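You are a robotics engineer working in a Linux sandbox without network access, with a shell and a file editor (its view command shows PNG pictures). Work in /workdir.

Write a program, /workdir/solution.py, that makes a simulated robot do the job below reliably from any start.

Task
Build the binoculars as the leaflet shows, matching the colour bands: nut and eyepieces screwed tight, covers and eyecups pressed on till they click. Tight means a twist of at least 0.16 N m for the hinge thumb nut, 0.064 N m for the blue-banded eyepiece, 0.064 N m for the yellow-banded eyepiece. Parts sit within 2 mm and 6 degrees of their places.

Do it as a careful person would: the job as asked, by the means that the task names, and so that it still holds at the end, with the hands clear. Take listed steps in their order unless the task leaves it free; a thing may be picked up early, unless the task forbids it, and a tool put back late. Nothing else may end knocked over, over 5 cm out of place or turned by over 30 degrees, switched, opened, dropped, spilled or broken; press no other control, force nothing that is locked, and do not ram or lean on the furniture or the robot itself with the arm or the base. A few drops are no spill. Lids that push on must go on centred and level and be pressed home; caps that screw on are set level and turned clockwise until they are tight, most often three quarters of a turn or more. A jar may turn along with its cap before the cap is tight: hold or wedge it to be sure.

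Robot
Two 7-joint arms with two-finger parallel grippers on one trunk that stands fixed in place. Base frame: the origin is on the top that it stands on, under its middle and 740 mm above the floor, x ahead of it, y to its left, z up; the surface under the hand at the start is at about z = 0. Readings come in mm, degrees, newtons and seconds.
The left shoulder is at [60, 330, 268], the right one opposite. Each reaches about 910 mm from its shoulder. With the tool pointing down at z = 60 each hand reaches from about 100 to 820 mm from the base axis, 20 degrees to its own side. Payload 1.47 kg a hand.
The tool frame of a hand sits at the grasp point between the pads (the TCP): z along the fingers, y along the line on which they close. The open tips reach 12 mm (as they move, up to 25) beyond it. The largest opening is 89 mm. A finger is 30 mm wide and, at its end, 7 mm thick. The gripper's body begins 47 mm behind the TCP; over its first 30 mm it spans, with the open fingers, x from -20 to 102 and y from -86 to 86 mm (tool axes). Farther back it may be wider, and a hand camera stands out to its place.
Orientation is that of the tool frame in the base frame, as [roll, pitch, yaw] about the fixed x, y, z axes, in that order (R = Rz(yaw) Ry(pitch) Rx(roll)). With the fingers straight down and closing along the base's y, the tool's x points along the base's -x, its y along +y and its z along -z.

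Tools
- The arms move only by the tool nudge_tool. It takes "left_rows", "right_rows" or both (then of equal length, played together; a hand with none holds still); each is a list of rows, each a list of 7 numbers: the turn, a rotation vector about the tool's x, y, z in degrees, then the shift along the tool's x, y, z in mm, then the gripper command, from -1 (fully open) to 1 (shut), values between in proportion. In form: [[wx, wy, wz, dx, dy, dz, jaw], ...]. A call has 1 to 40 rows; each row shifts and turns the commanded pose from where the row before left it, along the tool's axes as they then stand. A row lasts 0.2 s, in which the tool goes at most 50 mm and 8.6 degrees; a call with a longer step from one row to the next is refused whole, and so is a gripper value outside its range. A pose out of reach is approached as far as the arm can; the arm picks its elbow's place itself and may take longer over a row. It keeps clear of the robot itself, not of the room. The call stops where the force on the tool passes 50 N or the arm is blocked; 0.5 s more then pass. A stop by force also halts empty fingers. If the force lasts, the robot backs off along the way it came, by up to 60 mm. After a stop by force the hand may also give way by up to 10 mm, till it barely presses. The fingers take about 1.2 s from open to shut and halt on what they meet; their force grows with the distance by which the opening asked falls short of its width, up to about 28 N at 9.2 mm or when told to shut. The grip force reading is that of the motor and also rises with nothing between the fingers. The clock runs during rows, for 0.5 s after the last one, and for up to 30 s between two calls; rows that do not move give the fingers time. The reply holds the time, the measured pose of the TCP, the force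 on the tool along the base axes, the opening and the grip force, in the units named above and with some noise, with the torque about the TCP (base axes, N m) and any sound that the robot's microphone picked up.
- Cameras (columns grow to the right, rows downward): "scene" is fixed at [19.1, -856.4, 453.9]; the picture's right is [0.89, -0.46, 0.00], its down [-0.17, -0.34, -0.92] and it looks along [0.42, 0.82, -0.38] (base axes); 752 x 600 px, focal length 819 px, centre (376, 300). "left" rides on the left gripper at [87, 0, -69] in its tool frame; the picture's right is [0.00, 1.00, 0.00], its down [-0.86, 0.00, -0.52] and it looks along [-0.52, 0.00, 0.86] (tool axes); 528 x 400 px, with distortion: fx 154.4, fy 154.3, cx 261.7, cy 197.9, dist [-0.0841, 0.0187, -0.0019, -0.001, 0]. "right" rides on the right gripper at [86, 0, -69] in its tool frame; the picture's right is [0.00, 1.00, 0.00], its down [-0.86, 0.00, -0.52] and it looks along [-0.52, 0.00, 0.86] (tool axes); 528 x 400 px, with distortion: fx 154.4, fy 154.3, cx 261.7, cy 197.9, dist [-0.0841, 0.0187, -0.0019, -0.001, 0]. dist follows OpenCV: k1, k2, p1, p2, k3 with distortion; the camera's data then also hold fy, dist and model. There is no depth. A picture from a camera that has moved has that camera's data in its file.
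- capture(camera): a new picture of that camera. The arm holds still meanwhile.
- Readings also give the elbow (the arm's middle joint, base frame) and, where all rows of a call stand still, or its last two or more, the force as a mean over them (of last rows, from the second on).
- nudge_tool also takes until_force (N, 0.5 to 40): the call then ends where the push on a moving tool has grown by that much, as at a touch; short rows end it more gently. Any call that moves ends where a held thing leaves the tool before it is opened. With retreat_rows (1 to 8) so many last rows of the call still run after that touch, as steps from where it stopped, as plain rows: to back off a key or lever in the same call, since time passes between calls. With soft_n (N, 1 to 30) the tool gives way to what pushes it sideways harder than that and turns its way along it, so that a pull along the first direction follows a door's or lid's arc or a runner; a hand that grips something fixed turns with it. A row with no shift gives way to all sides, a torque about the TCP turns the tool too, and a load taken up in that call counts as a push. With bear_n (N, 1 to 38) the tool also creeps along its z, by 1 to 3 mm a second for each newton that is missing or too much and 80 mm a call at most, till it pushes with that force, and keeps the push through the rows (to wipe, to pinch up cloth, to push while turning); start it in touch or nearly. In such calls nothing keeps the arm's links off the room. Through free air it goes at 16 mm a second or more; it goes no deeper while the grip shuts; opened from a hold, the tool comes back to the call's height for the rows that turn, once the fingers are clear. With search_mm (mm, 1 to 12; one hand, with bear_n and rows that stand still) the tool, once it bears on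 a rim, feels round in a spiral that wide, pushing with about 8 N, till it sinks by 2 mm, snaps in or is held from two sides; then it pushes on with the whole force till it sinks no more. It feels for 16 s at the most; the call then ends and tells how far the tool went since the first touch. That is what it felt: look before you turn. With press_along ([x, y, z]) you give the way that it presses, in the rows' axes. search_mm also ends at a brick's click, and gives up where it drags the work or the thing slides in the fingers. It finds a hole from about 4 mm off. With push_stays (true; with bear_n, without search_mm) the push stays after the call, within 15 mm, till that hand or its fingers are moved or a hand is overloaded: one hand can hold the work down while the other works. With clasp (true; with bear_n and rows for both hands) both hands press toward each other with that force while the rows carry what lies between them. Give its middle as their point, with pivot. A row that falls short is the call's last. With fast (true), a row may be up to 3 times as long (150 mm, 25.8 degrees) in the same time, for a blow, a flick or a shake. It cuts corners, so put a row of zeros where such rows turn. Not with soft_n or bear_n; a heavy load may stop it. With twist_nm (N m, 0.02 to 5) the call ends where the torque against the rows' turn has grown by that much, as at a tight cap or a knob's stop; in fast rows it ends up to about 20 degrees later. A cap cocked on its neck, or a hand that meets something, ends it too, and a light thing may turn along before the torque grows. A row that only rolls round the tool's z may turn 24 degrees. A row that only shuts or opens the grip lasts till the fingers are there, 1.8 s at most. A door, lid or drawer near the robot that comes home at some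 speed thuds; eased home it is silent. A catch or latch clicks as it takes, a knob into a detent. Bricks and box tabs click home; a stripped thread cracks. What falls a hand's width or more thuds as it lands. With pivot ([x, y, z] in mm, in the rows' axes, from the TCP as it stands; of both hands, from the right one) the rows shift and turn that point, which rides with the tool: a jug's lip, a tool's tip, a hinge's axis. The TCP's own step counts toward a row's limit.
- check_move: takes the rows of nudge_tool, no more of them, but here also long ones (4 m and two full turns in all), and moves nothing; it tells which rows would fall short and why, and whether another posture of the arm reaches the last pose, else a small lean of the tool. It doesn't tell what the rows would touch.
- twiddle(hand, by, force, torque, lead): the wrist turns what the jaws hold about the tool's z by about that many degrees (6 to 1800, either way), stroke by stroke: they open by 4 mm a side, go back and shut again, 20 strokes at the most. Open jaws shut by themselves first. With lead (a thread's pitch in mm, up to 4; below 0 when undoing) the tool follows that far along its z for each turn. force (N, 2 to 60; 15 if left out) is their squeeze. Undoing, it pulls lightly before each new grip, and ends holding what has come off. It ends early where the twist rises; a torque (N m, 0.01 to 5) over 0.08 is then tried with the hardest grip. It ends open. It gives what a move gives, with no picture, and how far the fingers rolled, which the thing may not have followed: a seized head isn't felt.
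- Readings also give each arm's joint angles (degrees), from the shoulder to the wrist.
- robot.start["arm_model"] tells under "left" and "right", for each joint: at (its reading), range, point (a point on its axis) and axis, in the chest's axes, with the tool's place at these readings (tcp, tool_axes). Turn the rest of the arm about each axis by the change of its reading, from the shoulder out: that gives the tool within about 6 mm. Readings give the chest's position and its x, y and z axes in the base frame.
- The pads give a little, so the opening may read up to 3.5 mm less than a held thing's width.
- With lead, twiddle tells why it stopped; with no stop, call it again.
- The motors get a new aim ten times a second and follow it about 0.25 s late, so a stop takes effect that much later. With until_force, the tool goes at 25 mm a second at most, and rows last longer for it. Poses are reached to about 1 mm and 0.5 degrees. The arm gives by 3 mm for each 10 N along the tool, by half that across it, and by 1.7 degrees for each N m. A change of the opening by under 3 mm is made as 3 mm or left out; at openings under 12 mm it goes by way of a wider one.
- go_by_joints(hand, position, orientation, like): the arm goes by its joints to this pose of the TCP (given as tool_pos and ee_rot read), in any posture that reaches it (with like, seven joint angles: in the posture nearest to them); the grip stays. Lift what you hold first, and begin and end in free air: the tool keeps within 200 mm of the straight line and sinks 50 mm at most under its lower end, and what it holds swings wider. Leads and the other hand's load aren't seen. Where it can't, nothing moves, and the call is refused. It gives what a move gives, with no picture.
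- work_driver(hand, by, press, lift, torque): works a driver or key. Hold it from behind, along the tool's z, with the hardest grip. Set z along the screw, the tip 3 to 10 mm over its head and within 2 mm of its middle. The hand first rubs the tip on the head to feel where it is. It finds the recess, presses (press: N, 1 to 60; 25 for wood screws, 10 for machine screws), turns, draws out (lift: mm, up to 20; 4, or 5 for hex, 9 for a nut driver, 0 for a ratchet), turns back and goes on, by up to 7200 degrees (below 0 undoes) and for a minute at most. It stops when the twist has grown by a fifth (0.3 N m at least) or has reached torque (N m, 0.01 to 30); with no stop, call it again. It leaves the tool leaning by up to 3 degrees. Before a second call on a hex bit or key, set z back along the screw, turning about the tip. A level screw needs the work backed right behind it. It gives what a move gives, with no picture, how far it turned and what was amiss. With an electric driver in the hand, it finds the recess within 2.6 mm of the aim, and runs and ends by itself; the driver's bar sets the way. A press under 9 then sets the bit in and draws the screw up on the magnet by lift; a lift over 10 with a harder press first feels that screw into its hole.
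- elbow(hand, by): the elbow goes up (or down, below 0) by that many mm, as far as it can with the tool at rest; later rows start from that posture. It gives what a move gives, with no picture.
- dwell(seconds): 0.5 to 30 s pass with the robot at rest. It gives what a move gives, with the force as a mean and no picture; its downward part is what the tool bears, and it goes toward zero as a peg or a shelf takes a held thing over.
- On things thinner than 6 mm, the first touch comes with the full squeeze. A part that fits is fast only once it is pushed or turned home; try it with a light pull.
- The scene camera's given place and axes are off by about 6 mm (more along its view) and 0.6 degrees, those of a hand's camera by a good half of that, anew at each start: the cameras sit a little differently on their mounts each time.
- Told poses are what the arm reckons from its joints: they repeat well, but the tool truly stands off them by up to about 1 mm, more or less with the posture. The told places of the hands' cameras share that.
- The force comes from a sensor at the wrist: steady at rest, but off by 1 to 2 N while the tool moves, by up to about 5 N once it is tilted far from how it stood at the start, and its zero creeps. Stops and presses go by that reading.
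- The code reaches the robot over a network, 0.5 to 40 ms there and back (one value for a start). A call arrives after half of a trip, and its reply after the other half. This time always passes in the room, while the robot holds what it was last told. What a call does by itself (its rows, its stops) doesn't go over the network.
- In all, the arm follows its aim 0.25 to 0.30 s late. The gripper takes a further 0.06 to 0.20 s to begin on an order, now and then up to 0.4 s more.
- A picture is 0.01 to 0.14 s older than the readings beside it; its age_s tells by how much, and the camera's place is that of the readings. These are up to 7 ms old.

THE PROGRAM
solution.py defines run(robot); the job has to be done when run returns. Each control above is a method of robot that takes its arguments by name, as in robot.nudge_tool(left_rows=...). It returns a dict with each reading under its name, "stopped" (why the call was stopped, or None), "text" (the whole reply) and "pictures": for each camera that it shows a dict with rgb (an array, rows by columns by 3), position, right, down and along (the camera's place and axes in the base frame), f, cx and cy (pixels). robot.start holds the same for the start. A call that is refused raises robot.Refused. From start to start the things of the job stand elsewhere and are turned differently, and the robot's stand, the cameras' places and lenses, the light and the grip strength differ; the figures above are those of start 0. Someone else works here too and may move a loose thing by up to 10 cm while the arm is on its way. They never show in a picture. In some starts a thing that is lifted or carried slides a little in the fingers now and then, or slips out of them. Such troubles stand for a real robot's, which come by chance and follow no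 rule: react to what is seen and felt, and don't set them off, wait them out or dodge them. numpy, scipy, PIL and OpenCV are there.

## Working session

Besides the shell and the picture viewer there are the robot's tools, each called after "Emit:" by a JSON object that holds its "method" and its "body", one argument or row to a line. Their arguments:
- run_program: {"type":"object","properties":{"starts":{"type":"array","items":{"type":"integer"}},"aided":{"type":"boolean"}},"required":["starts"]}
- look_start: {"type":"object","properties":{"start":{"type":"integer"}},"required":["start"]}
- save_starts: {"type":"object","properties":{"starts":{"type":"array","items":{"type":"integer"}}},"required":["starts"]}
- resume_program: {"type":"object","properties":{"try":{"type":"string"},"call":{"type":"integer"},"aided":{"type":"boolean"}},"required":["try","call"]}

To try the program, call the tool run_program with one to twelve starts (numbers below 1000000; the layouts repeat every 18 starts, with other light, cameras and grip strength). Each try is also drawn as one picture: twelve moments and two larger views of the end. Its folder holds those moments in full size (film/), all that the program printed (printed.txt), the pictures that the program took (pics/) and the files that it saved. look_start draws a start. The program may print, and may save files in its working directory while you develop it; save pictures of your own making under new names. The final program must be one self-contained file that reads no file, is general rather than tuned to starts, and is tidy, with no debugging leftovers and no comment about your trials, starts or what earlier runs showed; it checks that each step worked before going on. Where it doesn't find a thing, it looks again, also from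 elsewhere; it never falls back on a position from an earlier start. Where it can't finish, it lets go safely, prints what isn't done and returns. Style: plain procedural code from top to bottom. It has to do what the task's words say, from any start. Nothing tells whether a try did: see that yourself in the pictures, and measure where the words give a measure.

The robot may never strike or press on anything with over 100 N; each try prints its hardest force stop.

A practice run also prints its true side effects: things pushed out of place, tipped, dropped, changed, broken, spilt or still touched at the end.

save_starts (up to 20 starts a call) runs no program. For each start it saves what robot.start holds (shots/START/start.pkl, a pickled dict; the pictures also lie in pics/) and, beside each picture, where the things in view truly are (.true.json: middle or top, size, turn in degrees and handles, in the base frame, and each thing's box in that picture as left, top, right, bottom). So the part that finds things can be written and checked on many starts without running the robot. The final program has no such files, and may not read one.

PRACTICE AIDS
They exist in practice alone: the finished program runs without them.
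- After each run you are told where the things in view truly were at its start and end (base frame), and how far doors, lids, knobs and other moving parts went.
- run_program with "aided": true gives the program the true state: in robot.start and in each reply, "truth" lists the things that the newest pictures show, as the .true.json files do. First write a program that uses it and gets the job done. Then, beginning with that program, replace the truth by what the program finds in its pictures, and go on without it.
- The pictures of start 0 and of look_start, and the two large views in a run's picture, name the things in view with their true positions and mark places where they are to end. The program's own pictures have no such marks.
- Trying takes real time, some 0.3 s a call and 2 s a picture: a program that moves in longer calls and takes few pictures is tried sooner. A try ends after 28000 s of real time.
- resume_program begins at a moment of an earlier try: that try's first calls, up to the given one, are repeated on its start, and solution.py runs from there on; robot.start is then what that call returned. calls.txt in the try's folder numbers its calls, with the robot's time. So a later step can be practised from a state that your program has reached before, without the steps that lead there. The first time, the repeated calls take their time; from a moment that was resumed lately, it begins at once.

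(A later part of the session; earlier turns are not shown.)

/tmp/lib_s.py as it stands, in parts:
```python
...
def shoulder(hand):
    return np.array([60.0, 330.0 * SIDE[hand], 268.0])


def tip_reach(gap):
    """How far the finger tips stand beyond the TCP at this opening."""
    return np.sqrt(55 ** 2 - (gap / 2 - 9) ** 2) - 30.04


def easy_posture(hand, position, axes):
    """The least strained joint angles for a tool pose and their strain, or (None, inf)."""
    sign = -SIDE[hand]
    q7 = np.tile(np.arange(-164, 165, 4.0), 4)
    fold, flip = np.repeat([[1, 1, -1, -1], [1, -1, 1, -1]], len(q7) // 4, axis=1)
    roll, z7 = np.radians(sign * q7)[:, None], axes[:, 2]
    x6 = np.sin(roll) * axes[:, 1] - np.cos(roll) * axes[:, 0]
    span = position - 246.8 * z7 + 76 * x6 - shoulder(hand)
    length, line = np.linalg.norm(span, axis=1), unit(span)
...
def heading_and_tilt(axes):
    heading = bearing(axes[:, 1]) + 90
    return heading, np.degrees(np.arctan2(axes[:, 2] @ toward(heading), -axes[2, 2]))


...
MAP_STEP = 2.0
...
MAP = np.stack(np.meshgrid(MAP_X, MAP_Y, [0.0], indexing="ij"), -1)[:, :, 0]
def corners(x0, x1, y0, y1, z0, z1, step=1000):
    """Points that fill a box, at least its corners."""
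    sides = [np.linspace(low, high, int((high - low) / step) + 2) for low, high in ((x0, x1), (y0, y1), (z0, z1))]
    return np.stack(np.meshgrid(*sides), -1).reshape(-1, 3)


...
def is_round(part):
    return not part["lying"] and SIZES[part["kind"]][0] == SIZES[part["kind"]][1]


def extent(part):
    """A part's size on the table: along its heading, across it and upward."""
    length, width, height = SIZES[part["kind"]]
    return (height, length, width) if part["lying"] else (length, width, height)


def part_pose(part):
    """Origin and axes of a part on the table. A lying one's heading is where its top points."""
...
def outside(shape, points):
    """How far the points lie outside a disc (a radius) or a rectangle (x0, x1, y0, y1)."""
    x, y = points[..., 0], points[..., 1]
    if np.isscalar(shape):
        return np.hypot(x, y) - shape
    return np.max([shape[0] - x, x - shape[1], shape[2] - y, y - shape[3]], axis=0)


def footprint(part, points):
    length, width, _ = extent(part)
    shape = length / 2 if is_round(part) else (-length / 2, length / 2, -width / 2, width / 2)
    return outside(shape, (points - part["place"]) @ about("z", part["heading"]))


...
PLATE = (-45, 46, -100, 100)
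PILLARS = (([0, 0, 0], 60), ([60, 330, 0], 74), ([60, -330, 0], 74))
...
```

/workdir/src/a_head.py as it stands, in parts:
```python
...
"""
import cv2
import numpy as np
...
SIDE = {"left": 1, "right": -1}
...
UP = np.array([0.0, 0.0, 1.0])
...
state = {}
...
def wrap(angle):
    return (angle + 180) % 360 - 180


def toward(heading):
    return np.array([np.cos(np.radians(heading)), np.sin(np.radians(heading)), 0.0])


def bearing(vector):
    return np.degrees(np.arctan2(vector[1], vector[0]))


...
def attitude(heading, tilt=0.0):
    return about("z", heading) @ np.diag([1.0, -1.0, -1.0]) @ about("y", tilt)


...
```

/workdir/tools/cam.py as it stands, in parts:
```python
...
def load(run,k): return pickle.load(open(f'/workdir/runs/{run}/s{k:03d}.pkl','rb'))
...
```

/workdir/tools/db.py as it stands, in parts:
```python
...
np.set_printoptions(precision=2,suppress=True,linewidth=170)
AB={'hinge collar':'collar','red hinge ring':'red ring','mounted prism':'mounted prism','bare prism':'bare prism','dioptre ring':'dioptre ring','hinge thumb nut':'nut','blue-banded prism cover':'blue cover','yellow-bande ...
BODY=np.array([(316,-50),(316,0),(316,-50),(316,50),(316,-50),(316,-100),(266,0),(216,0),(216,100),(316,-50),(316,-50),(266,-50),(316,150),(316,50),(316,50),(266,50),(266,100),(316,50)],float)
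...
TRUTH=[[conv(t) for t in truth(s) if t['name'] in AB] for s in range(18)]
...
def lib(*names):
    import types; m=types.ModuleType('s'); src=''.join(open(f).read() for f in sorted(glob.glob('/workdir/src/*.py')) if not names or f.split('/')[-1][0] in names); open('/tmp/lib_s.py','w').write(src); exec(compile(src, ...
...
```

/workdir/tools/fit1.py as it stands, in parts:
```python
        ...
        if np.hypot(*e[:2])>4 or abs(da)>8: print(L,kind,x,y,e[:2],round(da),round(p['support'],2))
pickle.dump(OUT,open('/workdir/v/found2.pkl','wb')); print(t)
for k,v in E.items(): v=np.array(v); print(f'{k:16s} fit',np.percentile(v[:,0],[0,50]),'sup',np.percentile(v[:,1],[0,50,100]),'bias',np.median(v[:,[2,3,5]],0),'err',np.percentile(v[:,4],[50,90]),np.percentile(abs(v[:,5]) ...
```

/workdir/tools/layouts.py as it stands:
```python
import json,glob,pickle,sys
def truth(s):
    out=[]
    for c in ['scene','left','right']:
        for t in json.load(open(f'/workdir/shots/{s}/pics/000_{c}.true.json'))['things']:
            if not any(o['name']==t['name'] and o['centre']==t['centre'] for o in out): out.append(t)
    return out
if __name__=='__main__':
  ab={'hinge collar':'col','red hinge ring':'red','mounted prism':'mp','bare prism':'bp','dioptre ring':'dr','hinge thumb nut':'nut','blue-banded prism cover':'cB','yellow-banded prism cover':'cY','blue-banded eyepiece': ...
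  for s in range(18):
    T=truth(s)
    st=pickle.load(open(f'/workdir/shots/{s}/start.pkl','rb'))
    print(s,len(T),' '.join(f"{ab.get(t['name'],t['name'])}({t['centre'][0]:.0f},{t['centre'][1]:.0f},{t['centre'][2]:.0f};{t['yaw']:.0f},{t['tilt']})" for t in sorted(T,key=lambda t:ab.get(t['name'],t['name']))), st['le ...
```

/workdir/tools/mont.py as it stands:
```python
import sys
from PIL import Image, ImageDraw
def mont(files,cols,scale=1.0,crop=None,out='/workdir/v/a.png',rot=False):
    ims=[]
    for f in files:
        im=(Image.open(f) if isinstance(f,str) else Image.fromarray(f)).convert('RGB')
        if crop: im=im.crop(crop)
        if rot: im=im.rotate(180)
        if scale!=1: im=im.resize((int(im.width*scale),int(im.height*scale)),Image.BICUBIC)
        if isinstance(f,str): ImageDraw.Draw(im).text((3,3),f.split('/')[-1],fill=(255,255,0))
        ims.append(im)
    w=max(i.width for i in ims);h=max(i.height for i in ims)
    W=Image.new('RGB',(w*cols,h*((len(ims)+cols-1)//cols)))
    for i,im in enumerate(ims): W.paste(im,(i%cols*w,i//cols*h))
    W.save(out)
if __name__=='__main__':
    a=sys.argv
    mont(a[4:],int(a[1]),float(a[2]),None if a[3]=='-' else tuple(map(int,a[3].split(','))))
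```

```bash
cd /workdir; cat > src/g_plan.py <<'EOF'


# ---------------------------------------------------------------- choosing grips, spots and ways

# How high above a part's foot the finger tips take it for fitting.
TIP_HEIGHT = {"collar": 1.5, "red ring": 1.5, "nut": 2.5, "mounted prism": 10.5, "bare prism": 7, "dioptre ring": 1.5,
              "eyecup": 4, "blue cover": 21, "yellow cover": 21, "blue eyepiece": 22, "yellow eyepiece": 22}
PICK_TILT, STAND_TILT = -30, 60
SPARE_GAP = 14


def height_map(without=None):
    """How high things stand on each cell of the table."""
    body = MAP - state["body"]
    layers = [state["furniture"], 9.5 * (outside(PLATE, body) < 0.5), state["top"] * (outside((-31, 35, -84, 84), body) < 1)]
    layers += [extent(part)[2] * (footprint(part, MAP) < 1) for part in state["parts"] if part is not without]
    return np.float32(np.max(layers, axis=0))


def widened(heights, by):
    return cv2.dilate(heights, cv2.getStructuringElement(cv2.MORPH_ELLIPSE, (2 * int(by / MAP_STEP) + 1,) * 2))


@functools.cache
def hand_points(width, gap):
    """Points that outline a hand whose fingers move between two openings."""
    tip, half = tip_reach(width), gap / 2
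    blocks = [corners(-16, 14.5, width / 2, half + 9, tip - 14, tip, 4), corners(-17, 17, half, half + 19, tip - 50, tip - 14, 9),
              corners(-18, 18, half, half + 36, tip - 64, tip - 46, 10), corners(-18, 18, 40, 60 + 0.36 * gap, -95, tip - 62, 14),
              corners(-24, 24, 0, 58, -150, -45, 18), corners(24, 106, 0, 21, -120, -54, 20),
              corners(-74, -24, 0, 22, -140, -86, 22), corners(-48, 48, 0, 48, -300, -140, 30)]
    return np.vstack(blocks + [block * [1, -1, 1] for block in blocks])


def clearance(points, position, axes, heights):
    """How far the lowest of some points on the tool stands above what lies under it."""
    world = position + points @ axes.T
    cells = np.clip(np.round((world[:, :2] - MAP[0, 0, :2]) / MAP_STEP).astype(int), 0, np.array(heights.shape) - 1)
    return (world[:, 2] - heights[cells[:, 0], cells[:, 1]]).min()


def surroundings(without):
    """Height maps with growing margins round everything but one part, the robot's own pillars included."""
    heights = height_map(without)
    for at, radius in PILLARS:
        heights[outside(radius - 8, MAP - at) < 0] = 330
    return [widened(heights, margin) for margin in (0, 2, 6, 14)]


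def pose_cost(hand, position, axes, points, maps):
    """Low for a tool pose with an easy arm and room to spare; inf where it would touch or can't be reached."""
    if clearance(points, position, axes, maps[0]) < 0.4:
        return np.inf
    strain = easy_posture(hand, position, axes)[1]
    cramped = sum(weight * (clearance(points, position, axes, heights) < 0.4) for weight, heights in zip((2, 0.8, 0.3), maps[1:]))
    return strain + cramped if strain < 1.6 else np.inf


def grip_on(part, heading, tilt, tips, offset):
    """A grip with its lowest finger corner this high over the table, set off this far toward the camera side."""
    axes = attitude(heading, tilt)
    width = extent(part)[1 if is_round(part) or abs(wrap(2 * (heading - part["heading"]))) < 90 else 0]
    tip = tip_reach(width)
    depth = max(-axes[2] @ [x, 0, tip] for x in (-15.7, 13.9))
    pad = axes @ [-8 * np.clip(tilt / 20, -1, 1), 0, tip - 6]
    return {"position": part["place"] + offset * toward(heading) - pad * [1, 1, 0] + (tips + depth) * UP, "axes": axes,
            "width": width, "spec": (heading - part["heading"], tilt, tips, offset)}


def grip_specs(part, purpose):
    """Turn from the part's heading, tilt, tip height and offset of the grips that serve a purpose."""
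    kind, tall = part["kind"], extent(part)[2]
    turns = range(0, 360, 15) if is_round(part) else (0, 180) if kind == "bare prism" else (0, 90, 180, 270)
    if purpose == "stand":
        return [(0, PICK_TILT, 13, -3) if "cover" in kind else (0, PICK_TILT, 2.6, 9)]
    if purpose == "move":
        tips = (1.5, 10.5) if 14 <= tall < 30 else (1.5,) if tall < 14 else (15, 30) if tall > 40 else (12,)
        return list(itertools.product(turns, (0, 15, -15, 30, -30, 45), tips, (0, 7, -7)))
    if kind == "mounted prism":
        return list(itertools.product((90, 270), [0], [TIP_HEIGHT[kind]], (6, -6)))
    return [(turn, 0, TIP_HEIGHT[kind], 0) for turn in ((90, 270) if "cover" in kind else turns)]


def seat_attitudes(hand, part, spec, seat):
    """The attitudes, easiest first, in which a hand can fit a part that it holds so. The jaws close along x."""
    headings = (90, -90)
    if "cover" in part["kind"]:
        headings = [spec[0]]
    if part["kind"] == "mounted prism":
        headings = [-90 * np.sign(spec[3] * seat[1])]
    strains = [(easy_posture(hand, state["body"] + seat + 40 * UP, attitude(heading))[1], heading) for heading in headings]
    return [(strain, attitude(heading)) for strain, heading in sorted(strains) if strain < 1.2]


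def good_grips(part, purpose, seat, maps, hands=SIDE):
    """The grips that can be made on a part for a purpose, best first."""
    grips = []
    for spec, hand in itertools.product(grip_specs(part, purpose), hands):
        grip = dict(grip_on(part, part["heading"] + spec[0], *spec[1:]), hand=hand, purpose=purpose)
        cost = pose_cost(hand, grip["position"], grip["axes"], hand_points(grip["width"], grip["width"] + SPARE_GAP), maps)
        if cost < np.inf and purpose == "seat":
            cost += min([strain for strain, _ in seat_attitudes(hand, part, spec, seat)], default=np.inf)
        if cost < np.inf:
            distance = np.linalg.norm(grip["position"] - shoulder(hand))
            grips.append(dict(grip, cost=cost + distance / 1500 + (abs(spec[1]) / 40 + abs(spec[3]) / 20) * (purpose == "move")))
    return sorted(grips, key=lambda grip: grip["cost"])


def next_purpose(part):
    return "stand" if part["lying"] else "seat"


def in_tool(position, axes, origin, own_axes):
    return axes.T @ (origin - position), axes.T @ own_axes


def free_spots(part, grip, held, seat, maps):
    """Yields tool poses that set a held part down where its next grip is easy, with the part as it then is."""
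    hand, standing = grip["hand"], grip["purpose"] == "stand"
    room = cv2.distanceTransform(np.uint8(maps[0] == 0), cv2.DIST_L2, 5)[::10, ::10] * MAP_STEP
    places = MAP[::10, ::10]
    usable = (room > max(extent(part)[:2]) / 2 + 35) & (abs(places[..., 1] - state["body"][1]) < 460) & (places[..., 0] > 150)
    radius = np.linalg.norm((places - shoulder(hand))[..., :2], axis=-1)
    effort = (abs(radius - (500 if standing else 400)) + np.linalg.norm(places - part["place"], axis=-1) / 3
              + 3 * np.maximum(110 - room, 0))
    tilt, turn = STAND_TILT if standing else grip["spec"][1], grip["spec"][0]
    points = hand_points(grip["width"], grip["width"] + SPARE_GAP)
    for place in places[usable][np.argsort(effort[usable])][:250]:
        for twist in (0, 30, -30, 60, -60, 90, -90, 130, -130):
            axes = attitude(bearing(place - shoulder(hand)) + twist, tilt)
            heading = bearing(axes @ held[1][:, 0]) if standing else heading_and_tilt(axes)[0] - turn
            there = dict(part, place=place, heading=heading, lying=part["lying"] and not standing)
            position = part_pose(there)[0] - axes @ held[0]
            if pose_cost(hand, position + UP, axes, points, maps) < 0.7:
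                if any(grip["cost"] < 1.2 for grip in good_grips(there, next_purpose(there), seat, maps)):
                    yield position, axes, there
EOF
sed -i 's/^import cv2$/import functools\nimport itertools\n\nimport cv2/' src/a_head.py
cat > tools/plan1.py <<'EOF'
from db import *; import time
s=lib('a','b','c','d','e','f','g'); O=pickle.load(open('/workdir/v/found2.pkl','rb'))
STEPS=[('collar',0,0,72,105),('red ring',0,0,86,105),('nut',0,0,96,110),('mounted prism',-1,36,63,110),('mounted prism',-1,-36,63,110),('bare prism',9,46,83,110),('bare prism',9,-46,83,110),('blue cover',0,46,58,130),('yellow cover',0,-46,58,130),('blue eyepiece',-11,36,110,146),('yellow eyepiece',-11,-36,110,146),('dioptre ring',-11,36,129,146),('dioptre ring',-11,-36,129,146),('eyecup',-11,36,140,158),('eyecup',-11,-36,140,158)]
for L in (map(int,sys.argv[1:]) if sys.argv[1:] else range(18)):
    B,lf,F,h=O[L]; s.state.update(body=B,leaflet=lf,furniture=h,top=105,parts=[dict(kind=k,place=np.array([x,y,0.]),heading=a+(90 if (L,k)==(5,'blue eyepiece') else 0),lying=k in s.LAID_DOWN) for k,x,y,a in TRUTH[L]]); log=[]; t=time.time()
    for kind,x,y,z,top in STEPS:
        seat=np.array([x,y,z]); out=''
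        for it in range(4):
            best=None
            for purpose in(0,1):
                for p in s.state['parts']:
                    if p['kind']==kind:
                        m=s.surroundings(p); G=s.good_grips(p,'move' if purpose else s.next_purpose(p),seat,m)
                        if G and(best is None or G[0]['cost']<best[0]['cost']): best=(G[0],p,m)
                if best: break
            if not best: p=[p for p in s.state['parts'] if p['kind']==kind][0]; out+=f'NONE@{(p["place"]-B)[:2]}{p["heading"]:.0f}'; break
            g,p,m=best; out+=g['hand'][0]+g['purpose'][:2]+(str(np.round(g['spec']).astype(int).tolist()).replace(' ','') if g['purpose']=='move' else '')+(f'({g["cost"]:.1f})' if g['cost']>1.5 else '')+' '
            if g['purpose']=='seat': break
            sp=next(s.free_spots(p,g,s.in_tool(g['position'],g['axes'],*s.part_pose(p)),seat,m),None)
            if sp is None: out+='NOSPOT'; break
            p.update(sp[2])
        s.state['parts']=[q for q in s.state['parts'] if q is not p]; s.state['top']=top
        if 'mo' in out or 'NO' in out or '(' in out: log.append(kind[:9]+':'+out)
    print(L,round(time.time()-t),'| '.join(log))
EOF
cd tools; python3 plan1.py
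```

```text
0 3 mounted p:rmo[180,0,10,0] rse | blue cove:lmo[180,0,30,0] rst rse | blue eyep:lst(3.5) lse | yellow ey:rst(1.6) rse | eyecup:rse(3.5) 
1 85 collar:lmo[180,0,10,0] NOSPOT| bare pris:rse(3.5) | blue eyep:rmo[180,-15,10,0] lst lse | yellow ey:lmo[270,0,10,0] rst rse | dioptre r:lmo[195,-15,2,0] rse | eyecup:rmo[330,45,10,0](2.9) rse 
2 6 mounted p:rmo[180,0,10,0] rse | bare pris:lse(2.4) | bare pris:lmo[0,-15,10,7] lse | blue cove:lmo[180,0,30,0] rst lse | yellow co:lmo[0,0,30,0] lst lse | yellow ey:lmo[90,-30,10,7](1.9) lst lse | dioptre r:rmo[90,-15,2,0] rse | eyecup:lmo[0,15,10,0] lse 
3 4 bare pris:NONE@[-75. -77.]-73| blue eyep:rmo[270,-30,10,0](1.7) rst rse | yellow ey:rmo[90,0,10,0] rst rse | dioptre r:lmo[240,-15,2,0] lse | dioptre r:lmo[105,-30,2,0] lse 
4 4 mounted p:rmo[180,0,10,-7] rse | bare pris:rse(1.5) | blue cove:rmo[180,0,30,0] rst rse | blue eyep:lmo[90,-15,10,0] lst lse | yellow ey:lmo[180,0,2,0] rst lse | dioptre r:rmo[75,-30,2,0] rse | dioptre r:lmo[195,-30,2,0](1.6) lse 
5 3 bare pris:lmo[180,0,10,-7] lse | yellow co:lmo[90,15,30,0] lst lse | blue eyep:rmo[90,-15,10,0] rst rse 
6 4 bare pris:lse(2.1) | blue cove:rmo[90,0,30,0] rst rse | yellow co:lst(1.7) lse | blue eyep:rmo[270,0,10,0] rst rse | yellow ey:lmo[90,0,10,0] rst rse | dioptre r:rmo[240,-30,2,0](1.5) rse | eyecup:lmo[75,-15,10,0] lse 
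7 3 mounted p:lmo[0,0,10,0] lse | bare pris:lmo[0,15,10,0](3.8) lse | blue cove:rmo[180,0,30,0] lst lse | yellow co:rst(3.5) rse 
8 7 red ring:lmo[300,0,2,7] lse | mounted p:lmo[0,0,10,0] lse | mounted p:NONE@[-103.  -83.]27| bare pris:NONE@[-95.  66.]-69| blue eyep:rmo[270,-15,10,7] lst lse | eyecup:rmo[225,-15,10,0] lse 
9 3 red ring:lse(1.7) | nut:lse(1.6) | bare pris:lse(3.4) | blue cove:rmo[180,-15,30,0] lst lse | yellow ey:lmo[90,0,10,0] lst lse | eyecup:rmo[105,-30,10,0] rse 
10 3 bare pris:NONE@[ 175. -159.]93| blue eyep:rmo[90,0,10,0] rst rse | yellow ey:rmo[90,-30,10,0] rst rse | dioptre r:lmo[165,-30,2,0](1.7) lse 
11 3 bare pris:rmo[0,-15,10,0] rse | bare pris:rmo[0,-30,10,0] rse | yellow co:rst(3.4) rse | yellow ey:rmo[90,-30,10,0] lst rse | eyecup:rse(3.4) 
12 3 mounted p:rmo[0,0,10,0] rse | bare pris:NONE@[-127.  109.]160| blue eyep:lmo[0,0,10,0] lst lse 
13 4 mounted p:lse(3.5) | mounted p:rmo[180,0,10,0] rse | bare pris:rse(1.5) | blue eyep:lmo[270,-15,10,7] lst lse | dioptre r:rmo[210,-30,2,0] rse | eyecup:rmo[315,0,10,-7] rse 
14 7 mounted p:lmo[180,0,10,0] rse | bare pris:NONE@[56. 48.]-82| yellow co:lmo[270,0,30,0] lst lse 
15 4 mounted p:lmo[0,-30,10,0] lse | mounted p:rmo[0,30,10,-7](1.8) rse | bare pris:lse(1.5) | bare pris:rmo[0,-30,10,7](1.8) rse | yellow co:rmo[0,0,30,0] rst rse | blue eyep:lmo[90,-15,10,7] lst lse | dioptre r:rmo[15,-30,2,7](2.1) rse 
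16 3 collar:rse(1.5) | bare pris:NONE@[-26. 130.]-2| blue cove:rmo[90,-15,30,0] lst lse | blue eyep:lmo[270,-30,10,0](1.8) lst lse | yellow ey:lmo[0,-15,10,0] lst lse | dioptre r:lmo[150,-30,2,7](1.7) lse 
17 3 collar:lse(3.5) | yellow co:rst(1.6) rse | blue eyep:rmo[180,0,10,0] lst lse | eyecup:lmo[30,-15,10,0] lse 
```

```bash
cd /workdir; ls; ls src tools; wc -l src/*
```

```text
dev_collect.py
e1.py
pics
runs
shots
solution.py
src
start0
tools
v
src:
a_head.py
b_arm.py
c_cam.py
d_map.py
d_parts.py
e_find.py
f_fit.py
g_plan.py

tools:
base0.py
cal1.py
cal2.py
cal3.py
cam.py
db.py
det1.py
det2.py
det3.py
det4.py
det5.py
fit1.py
fuse1.py
geo1.py
geo2.py
hand1.py
ik.py
kin.py
layouts.py
map1.py
map2.py
mont.py
plan1.py
xp.py
   57 src/a_head.py
  141 src/b_arm.py
   45 src/c_cam.py
   58 src/d_map.py
   47 src/d_parts.py
  111 src/e_find.py
  115 src/f_fit.py
  136 src/g_plan.py
  710 total
```

```bash
cd /workdir; cat src/a_head.py src/b_arm.py src/c_cam.py src/d_map.py src/d_parts.py
```

```text
"""Builds the binoculars: finds the parts with the hand cameras and fits them in the leaflet's order.

Lengths are in mm and angles in degrees. A hand's attitude is a heading (where its camera side
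points on the table) and a tilt about the closing line (above 0 raises the camera).
"""
import functools
import itertools

import cv2
import numpy as np
from scipy.ndimage import gaussian_filter1d
from scipy.optimize import least_squares
from scipy.spatial.transform import Rotation

SIDE = {"left": 1, "right": -1}
OTHER = {"left": "right", "right": "left"}
UP = np.array([0.0, 0.0, 1.0])
FULL_GAP = 89.0
TRAVEL_Z = 320.0
CAMERA_ON_TOOL = np.array([87.0, 0.0, -69.0])

state = {}


# ---------------------------------------------------------------- geometry

def wrap(angle):
    return (angle + 180) % 360 - 180


def toward(heading):
    return np.array([np.cos(np.radians(heading)), np.sin(np.radians(heading)), 0.0])


def bearing(vector):
    return np.degrees(np.arctan2(vector[1], vector[0]))


def about(axis, angle):
    return Rotation.from_euler(axis, angle, degrees=True).as_matrix()


def attitude(heading, tilt=0.0):
    return about("z", heading) @ np.diag([1.0, -1.0, -1.0]) @ about("y", tilt)


def unit(vectors):
    return vectors / np.maximum(np.linalg.norm(vectors, axis=-1, keepdims=True), 1e-9)


def dot(a, b):
    return (a * b).sum(-1)


def angle_about(a, b, axis):
    return np.degrees(np.arctan2(dot(np.cross(a, b), axis), dot(a, b)))


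# ---------------------------------------------------------------- arms

JOINT_LOW = np.array([-170, -110, -170, 5, -170, -90, -165])
JOINT_HIGH = np.array([170, 112, 170, 172, 170, 172, 165])


def shoulder(hand):
    return np.array([60.0, 330.0 * SIDE[hand], 268.0])


def tip_reach(gap):
    """How far the finger tips stand beyond the TCP at this opening."""
    return np.sqrt(55 ** 2 - (gap / 2 - 9) ** 2) - 30.04


def easy_posture(hand, position, axes):
    """The least strained joint angles for a tool pose and their strain, or (None, inf)."""
    sign = -SIDE[hand]
    q7 = np.tile(np.arange(-164, 165, 4.0), 4)
    fold, flip = np.repeat([[1, 1, -1, -1], [1, -1, 1, -1]], len(q7) // 4, axis=1)
    roll, z7 = np.radians(sign * q7)[:, None], axes[:, 2]
    x6 = np.sin(roll) * axes[:, 1] - np.cos(roll) * axes[:, 0]
    span = position - 246.8 * z7 + 76 * x6 - shoulder(hand)
    length, line = np.linalg.norm(span, axis=1), unit(span)
    upper, fore = np.hypot(293, 52.5), np.hypot(342.5, 77.5)
    bend = (length ** 2 - upper ** 2 - fore ** 2) / (2 * upper * fore)
    q4 = np.arccos(np.clip(bend, -1, 1)) + np.arctan2(52.5, 293) + np.arctan2(77.5, 342.5)
    sideways, forward = dot(line, x6), dot(line, z7)
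    lean = (342.5 + 293 * np.cos(q4) + 52.5 * np.sin(q4)) / length / np.maximum(np.hypot(sideways, forward), 1e-9)
    pitch = (np.arctan2(sideways, forward) + fold * np.arccos(np.clip(lean, -1, 1)))[:, None]
    z4 = np.cos(pitch) * z7 + np.sin(pitch) * x6
    x4 = unit(line - dot(line, z4)[:, None] * z4) * np.sign(52.5 * np.cos(q4) - 293 * np.sin(q4) - 77.5)[:, None]
    y4 = np.cross(z4, x4)
    z3 = np.cos(q4)[:, None] * z4 - np.sin(q4)[:, None] * x4
    y2, y6 = unit(np.cross(UP, z3)) * flip[:, None], np.cross(z7, x6)
    joints = np.c_[sign * angle_about(np.array([0.0, 1.0, 0.0]), y2, UP), angle_about(UP, z3, y2),
                   sign * angle_about(y2, y4, z3), np.degrees(q4), sign * angle_about(y4, y6, z4),
                   angle_about(z4, z7, y6), q7]
    joints = joints[(abs(bend) < 1) & (abs(lean) < 1) & np.all((joints > JOINT_LOW) & (joints < JOINT_HIGH), axis=1)]
    if not len(joints):
        return None, np.inf
    margin = np.minimum(joints - JOINT_LOW, JOINT_HIGH - joints)
    strain = (joints[:, 2] / 60) ** 2 + (joints[:, 4] / 90) ** 2 + (np.maximum(1 - margin / 20, 0) ** 2).sum(1)
    return joints[np.argmin(strain)], strain.min()


def command(name, **arguments):
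    reply = getattr(state["robot"], name)(**arguments)
    if "left_tool_pos" in reply and name != "check_move":
        state["reply"] = reply
    return reply


def reading(hand, name):
    return np.array(state["reply"][hand + "_" + name], float)


def tool_pose(hand):
    return reading(hand, "tool_pos"), about("xyz", reading(hand, "ee_rot"))


def heading_and_tilt(axes):
    heading = bearing(axes[:, 1]) + 90
    return heading, np.degrees(np.arctan2(axes[:, 2] @ toward(heading), -axes[2, 2]))


def rows_through(hand, poses):
    position, axes = tool_pose(hand)
    rows = []
    for next_position, next_axes in poses:
        turn = Rotation.from_matrix(axes.T @ next_axes).as_rotvec(degrees=True)
        rows.append([*turn.tolist(), *(axes.T @ (next_position - position)).tolist(), state["jaw"][hand]])
        position, axes = next_position, next_axes
    return rows


def in_steps(start, poses, step=45.0, turn=8.0):
    """Cuts the way through the poses into steps that one row can make."""
    steps = []
    for (p0, axes0), (p1, axes1) in zip([start] + poses, poses):
        spin = Rotation.from_matrix(axes0.T @ axes1).as_rotvec(degrees=True)
        count = int(max(np.linalg.norm(p1 - p0) / step, np.linalg.norm(spin) / turn)) + 1
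        for share in np.arange(1, count + 1) / count:
            steps.append((p0 + share * (p1 - p0), axes0 @ Rotation.from_rotvec(share * spin, degrees=True).as_matrix()))
    return steps


def follow(hand, poses, step=45.0, rest=0, **options):
    """Moves through the poses; tells whether something stopped the hand."""
    steps = in_steps(tool_pose(hand), poses, step)
    rows = rows_through(hand, steps + steps[-1:] * rest)
    for first in range(0, len(rows), 40):
        if command("nudge_tool", **{hand + "_rows": rows[first:first + 40]}, **options)["stopped"]:
            return True
    return False


def set_gap(hand, gap):
    state["jaw"][hand] = float(np.clip(1 - 2 * gap / FULL_GAP, -1, 1))
    command("nudge_tool", **{hand + "_rows": [[0, 0, 0, 0, 0, 0, state["jaw"][hand]]]})


def swing(hand, position, axes, level):
    """Poses that take the tool up to the level, round the shoulder and down to the given pose."""
    joints = easy_posture(hand, position, axes)[0]
    ends = []
    for (point, frame), roll in ((tool_pose(hand), reading(hand, "joint angles")[6]),
                                 ((position, axes), 0.0 if joints is None else joints[6])):
        offset = point - shoulder(hand)
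        heading, tilt = heading_and_tilt(frame)
        twist = roll * SIDE[hand] + wrap(heading - bearing(offset) - roll * SIDE[hand])
        ends.append(np.array([np.hypot(*offset[:2]), bearing(offset), twist, tilt, max(level, point[2])]))
    change = ends[1] - ends[0]
    length = np.hypot(change[0], np.radians(change[1]) * max(ends[0][0], ends[1][0]))
    count = int(max(np.hypot(length, change[4]) / 44, np.hypot(change[1] + change[2], change[3]) / 7.9)) + 1
    poses = []
    for radius, azimuth, twist, tilt, height in np.linspace(ends[0], ends[1], count + 1):
        point = shoulder(hand) * [1, 1, 0] + radius * toward(azimuth) + height * UP
        poses.append((point, attitude(azimuth + twist, tilt)))
    return poses + [(position, axes)]


def arrived(hand, position, axes):
    now, now_axes = tool_pose(hand)
    return np.linalg.norm(now - position) < 4 and Rotation.from_matrix(now_axes.T @ axes).magnitude() < np.radians(3)


def travel(hand, position, axes, level=TRAVEL_Z, rest=0):
    follow(hand, swing(hand, position, axes, level), rest=rest)
    return arrived(hand, position, axes)


def park(hand):
    position = shoulder(hand) * [1, 1, 0] + 380 * toward(60 * SIDE[hand]) + TRAVEL_Z * UP
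    axes = attitude(60 * SIDE[hand])
    if not arrived(hand, position, axes):
        travel(hand, position, axes)
        if abs(reading(hand, "joint angles")[2]) > 15:
            command("elbow", hand=hand, by=200)


# ---------------------------------------------------------------- cameras

def picture_axes(picture):
    return np.array([picture["right"], picture["down"], picture["along"]], float)


def nominal_mount(hand):
    """The told place and axes of a hand camera in its tool's frame."""
    picture = state["robot"].start["pictures"][hand]
    position, axes = tool_pose(hand)
    return axes.T @ (np.array(picture["position"]) - position), picture_axes(picture) @ axes


def take_view(hand):
    picture = command("capture", camera=hand)["pictures"][hand]
    return {"hand": hand, "rgb": np.asarray(picture["rgb"], np.float32), "gap": float(reading(hand, "finger_gap")),
            "position": tool_pose(hand)[0], "axes": picture_axes(picture).T @ state["mount"][hand][1],
            "focal": np.array([picture["f"], picture["fy"]]), "centre": np.array([picture["cx"], picture["cy"]]),
            "dist": np.array(picture["dist"], float)}


def aim(view, error=None):
    """Sets the view's camera place and axes from the tool pose and the mount's error."""
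    error = state["mount_error"][view["hand"]] if error is None else error
    place, axes = state["mount"][view["hand"]]
    view["eye"] = view["position"] + view["axes"] @ (place + axes.T @ error[:3])
    view["frame"] = Rotation.from_rotvec(error[3:], degrees=True).as_matrix() @ axes @ view["axes"].T
    return view


def project(view, points):
    local = (points - view["eye"]) @ view["frame"].T
    x, y = np.moveaxis(np.clip(local[..., :2] / np.maximum(local[..., 2:], 1e-3), -4, 4), -1, 0)
    k1, k2, p1, p2 = view["dist"][:4]
    r2 = x * x + y * y
    gain = 1 + k1 * r2 + k2 * r2 * r2
    bent = np.stack([x * gain + 2 * p1 * x * y + p2 * (r2 + 2 * x * x),
                     y * gain + 2 * p2 * x * y + p1 * (r2 + 2 * y * y)], -1)
    return bent * view["focal"] + view["centre"]


def pixels_at(image, spots, how=cv2.INTER_LINEAR):
    return cv2.remap(image, spots.astype(np.float32), None, how)


# ---------------------------------------------------------------- the table from above

MAP_STEP = 2.0
MAP_X = np.arange(-40.0, 720.0, MAP_STEP)
MAP_Y = np.arange(-640.0, 640.0, MAP_STEP)
MAP = np.stack(np.meshgrid(MAP_X, MAP_Y, [0.0], indexing="ij"), -1)[:, :, 0]


def corners(x0, x1, y0, y1, z0, z1, step=1000):
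    """Points that fill a box, at least its corners."""
    sides = [np.linspace(low, high, int((high - low) / step) + 2) for low, high in ((x0, x1), (y0, y1), (z0, z1))]
    return np.stack(np.meshgrid(*sides), -1).reshape(-1, 3)


def open_picture(view, hiding=()):
    """How many pixels each pixel lies from the hand, from the given solids and from the picture's border."""
    half = view["gap"] / 2
    fingers = [corners(-17, 17, half - 1, half + 9, -30, tip_reach(view["gap"]) + 1),
               corners(-20, 20, half - 1, half + 35, -47, -28)]
    free = np.zeros(view["rgb"].shape[:2], np.uint8)
    free[2:280, 2:-2] = 1
    for solid in [view["position"] + block * [1, side, 1] @ view["axes"].T for block in fingers for side in (1, -1)] + list(hiding):
        spots = np.clip(project(view, solid), -2000, 2000)
        cv2.fillConvexPoly(free, cv2.convexHull(np.round(spots).astype(np.int32)), 0)
    return cv2.distanceTransform(free, cv2.DIST_L2, 3)


def tones(rgb):
    """Lightness, red against green and yellow against blue, on a logarithmic scale."""
    return np.log(np.maximum(rgb, 0) + 10) @ np.float32([[1 / 3, 1, 0.5], [1 / 3, -1, 0.5], [1 / 3, 0, -1]])


def table_tone(tone, weight):
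    """The tone of the bare table at each cell, carried on under whatever lies on it."""
    level = np.median(tone[weight > 0.2 * weight.max()], axis=0)
    for spread, slack in ((40, 0.45), (20, 0.25), (14, 0.12)):
        off = abs(tone - level)
        bare = np.float32((off[..., 0] < slack) & (off[..., 1:].max(-1) < 0.09) & (weight > 0))[..., None]
        share = cv2.GaussianBlur(bare, (0, 0), spread)[..., None] + 0.03
        level = level + cv2.GaussianBlur((tone - level) * bare, (0, 0), spread) / share
    return level


def top_map(views, height, hiding=()):
    """Blends the views into a map of tones relative to the table's; also gives how well each cell is seen."""
    total, seen = np.zeros(MAP.shape, np.float32), np.zeros(MAP.shape[:2], np.float32)
    points = MAP + height * UP
    for view in views:
        spots, ray = project(aim(view), points), unit(points - view["eye"])
        clear = np.minimum(open_picture(view) / 15, 1) * np.minimum(open_picture(view, hiding) / 3, 1)
        weight = np.float32(pixels_at(clear, spots) * np.maximum(-ray[..., 2] - 0.5, 0) ** 4
                            * np.clip((ray @ view["frame"][2] - 0.45) * 10, 0, 1))
        tone = tones(pixels_at(view["rgb"], spots))
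        total += weight[..., None] * (tone - table_tone(tone, weight))
        seen += weight
    return total / (seen[..., None] + 1e-7), seen



# ---------------------------------------------------------------- the parts

# Length, width and height of each kind as it stands in the binoculars, its origin in the middle of its foot.
SIZES = {
    "collar": (18, 18, 14), "red ring": (28, 28, 10), "nut": (24, 24, 14),
    "mounted prism": (42, 22, 20), "bare prism": (42, 20, 20),
    "blue cover": (59, 58, 71), "yellow cover": (59, 58, 71),
    "blue eyepiece": (24, 24, 36), "yellow eyepiece": (24, 24, 36),
    "dioptre ring": (34, 34, 9), "eyecup": (35, 35, 18),
}
LAID_DOWN = [kind for kind in SIZES if "cover" in kind or "eyepiece" in kind]
ON_ITS_SIDE = np.array([[0.0, 0.0, 1.0], [-1.0, 0.0, 0.0], [0.0, -1.0, 0.0]])


def is_round(part):
    return not part["lying"] and SIZES[part["kind"]][0] == SIZES[part["kind"]][1]


def extent(part):
    """A part's size on the table: along its heading, across it and upward."""
    length, width, height = SIZES[part["kind"]]
    return (height, length, width) if part["lying"] else (length, width, height)


def part_pose(part):
    """Origin and axes of a part on the table. A lying one's heading is where its top points."""
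    axes = about("z", part["heading"])
    if not part["lying"]:
        return part["place"], axes
    length, _, height = extent(part)
    return part["place"] + axes @ [-length / 2, 0, height / 2], axes @ ON_ITS_SIDE


def outside(shape, points):
    """How far the points lie outside a disc (a radius) or a rectangle (x0, x1, y0, y1)."""
    x, y = points[..., 0], points[..., 1]
    if np.isscalar(shape):
        return np.hypot(x, y) - shape
    return np.max([shape[0] - x, x - shape[1], shape[2] - y, y - shape[3]], axis=0)


def footprint(part, points):
    length, width, _ = extent(part)
    shape = length / 2 if is_round(part) else (-length / 2, length / 2, -width / 2, width / 2)
    return outside(shape, (points - part["place"]) @ about("z", part["heading"]))
```

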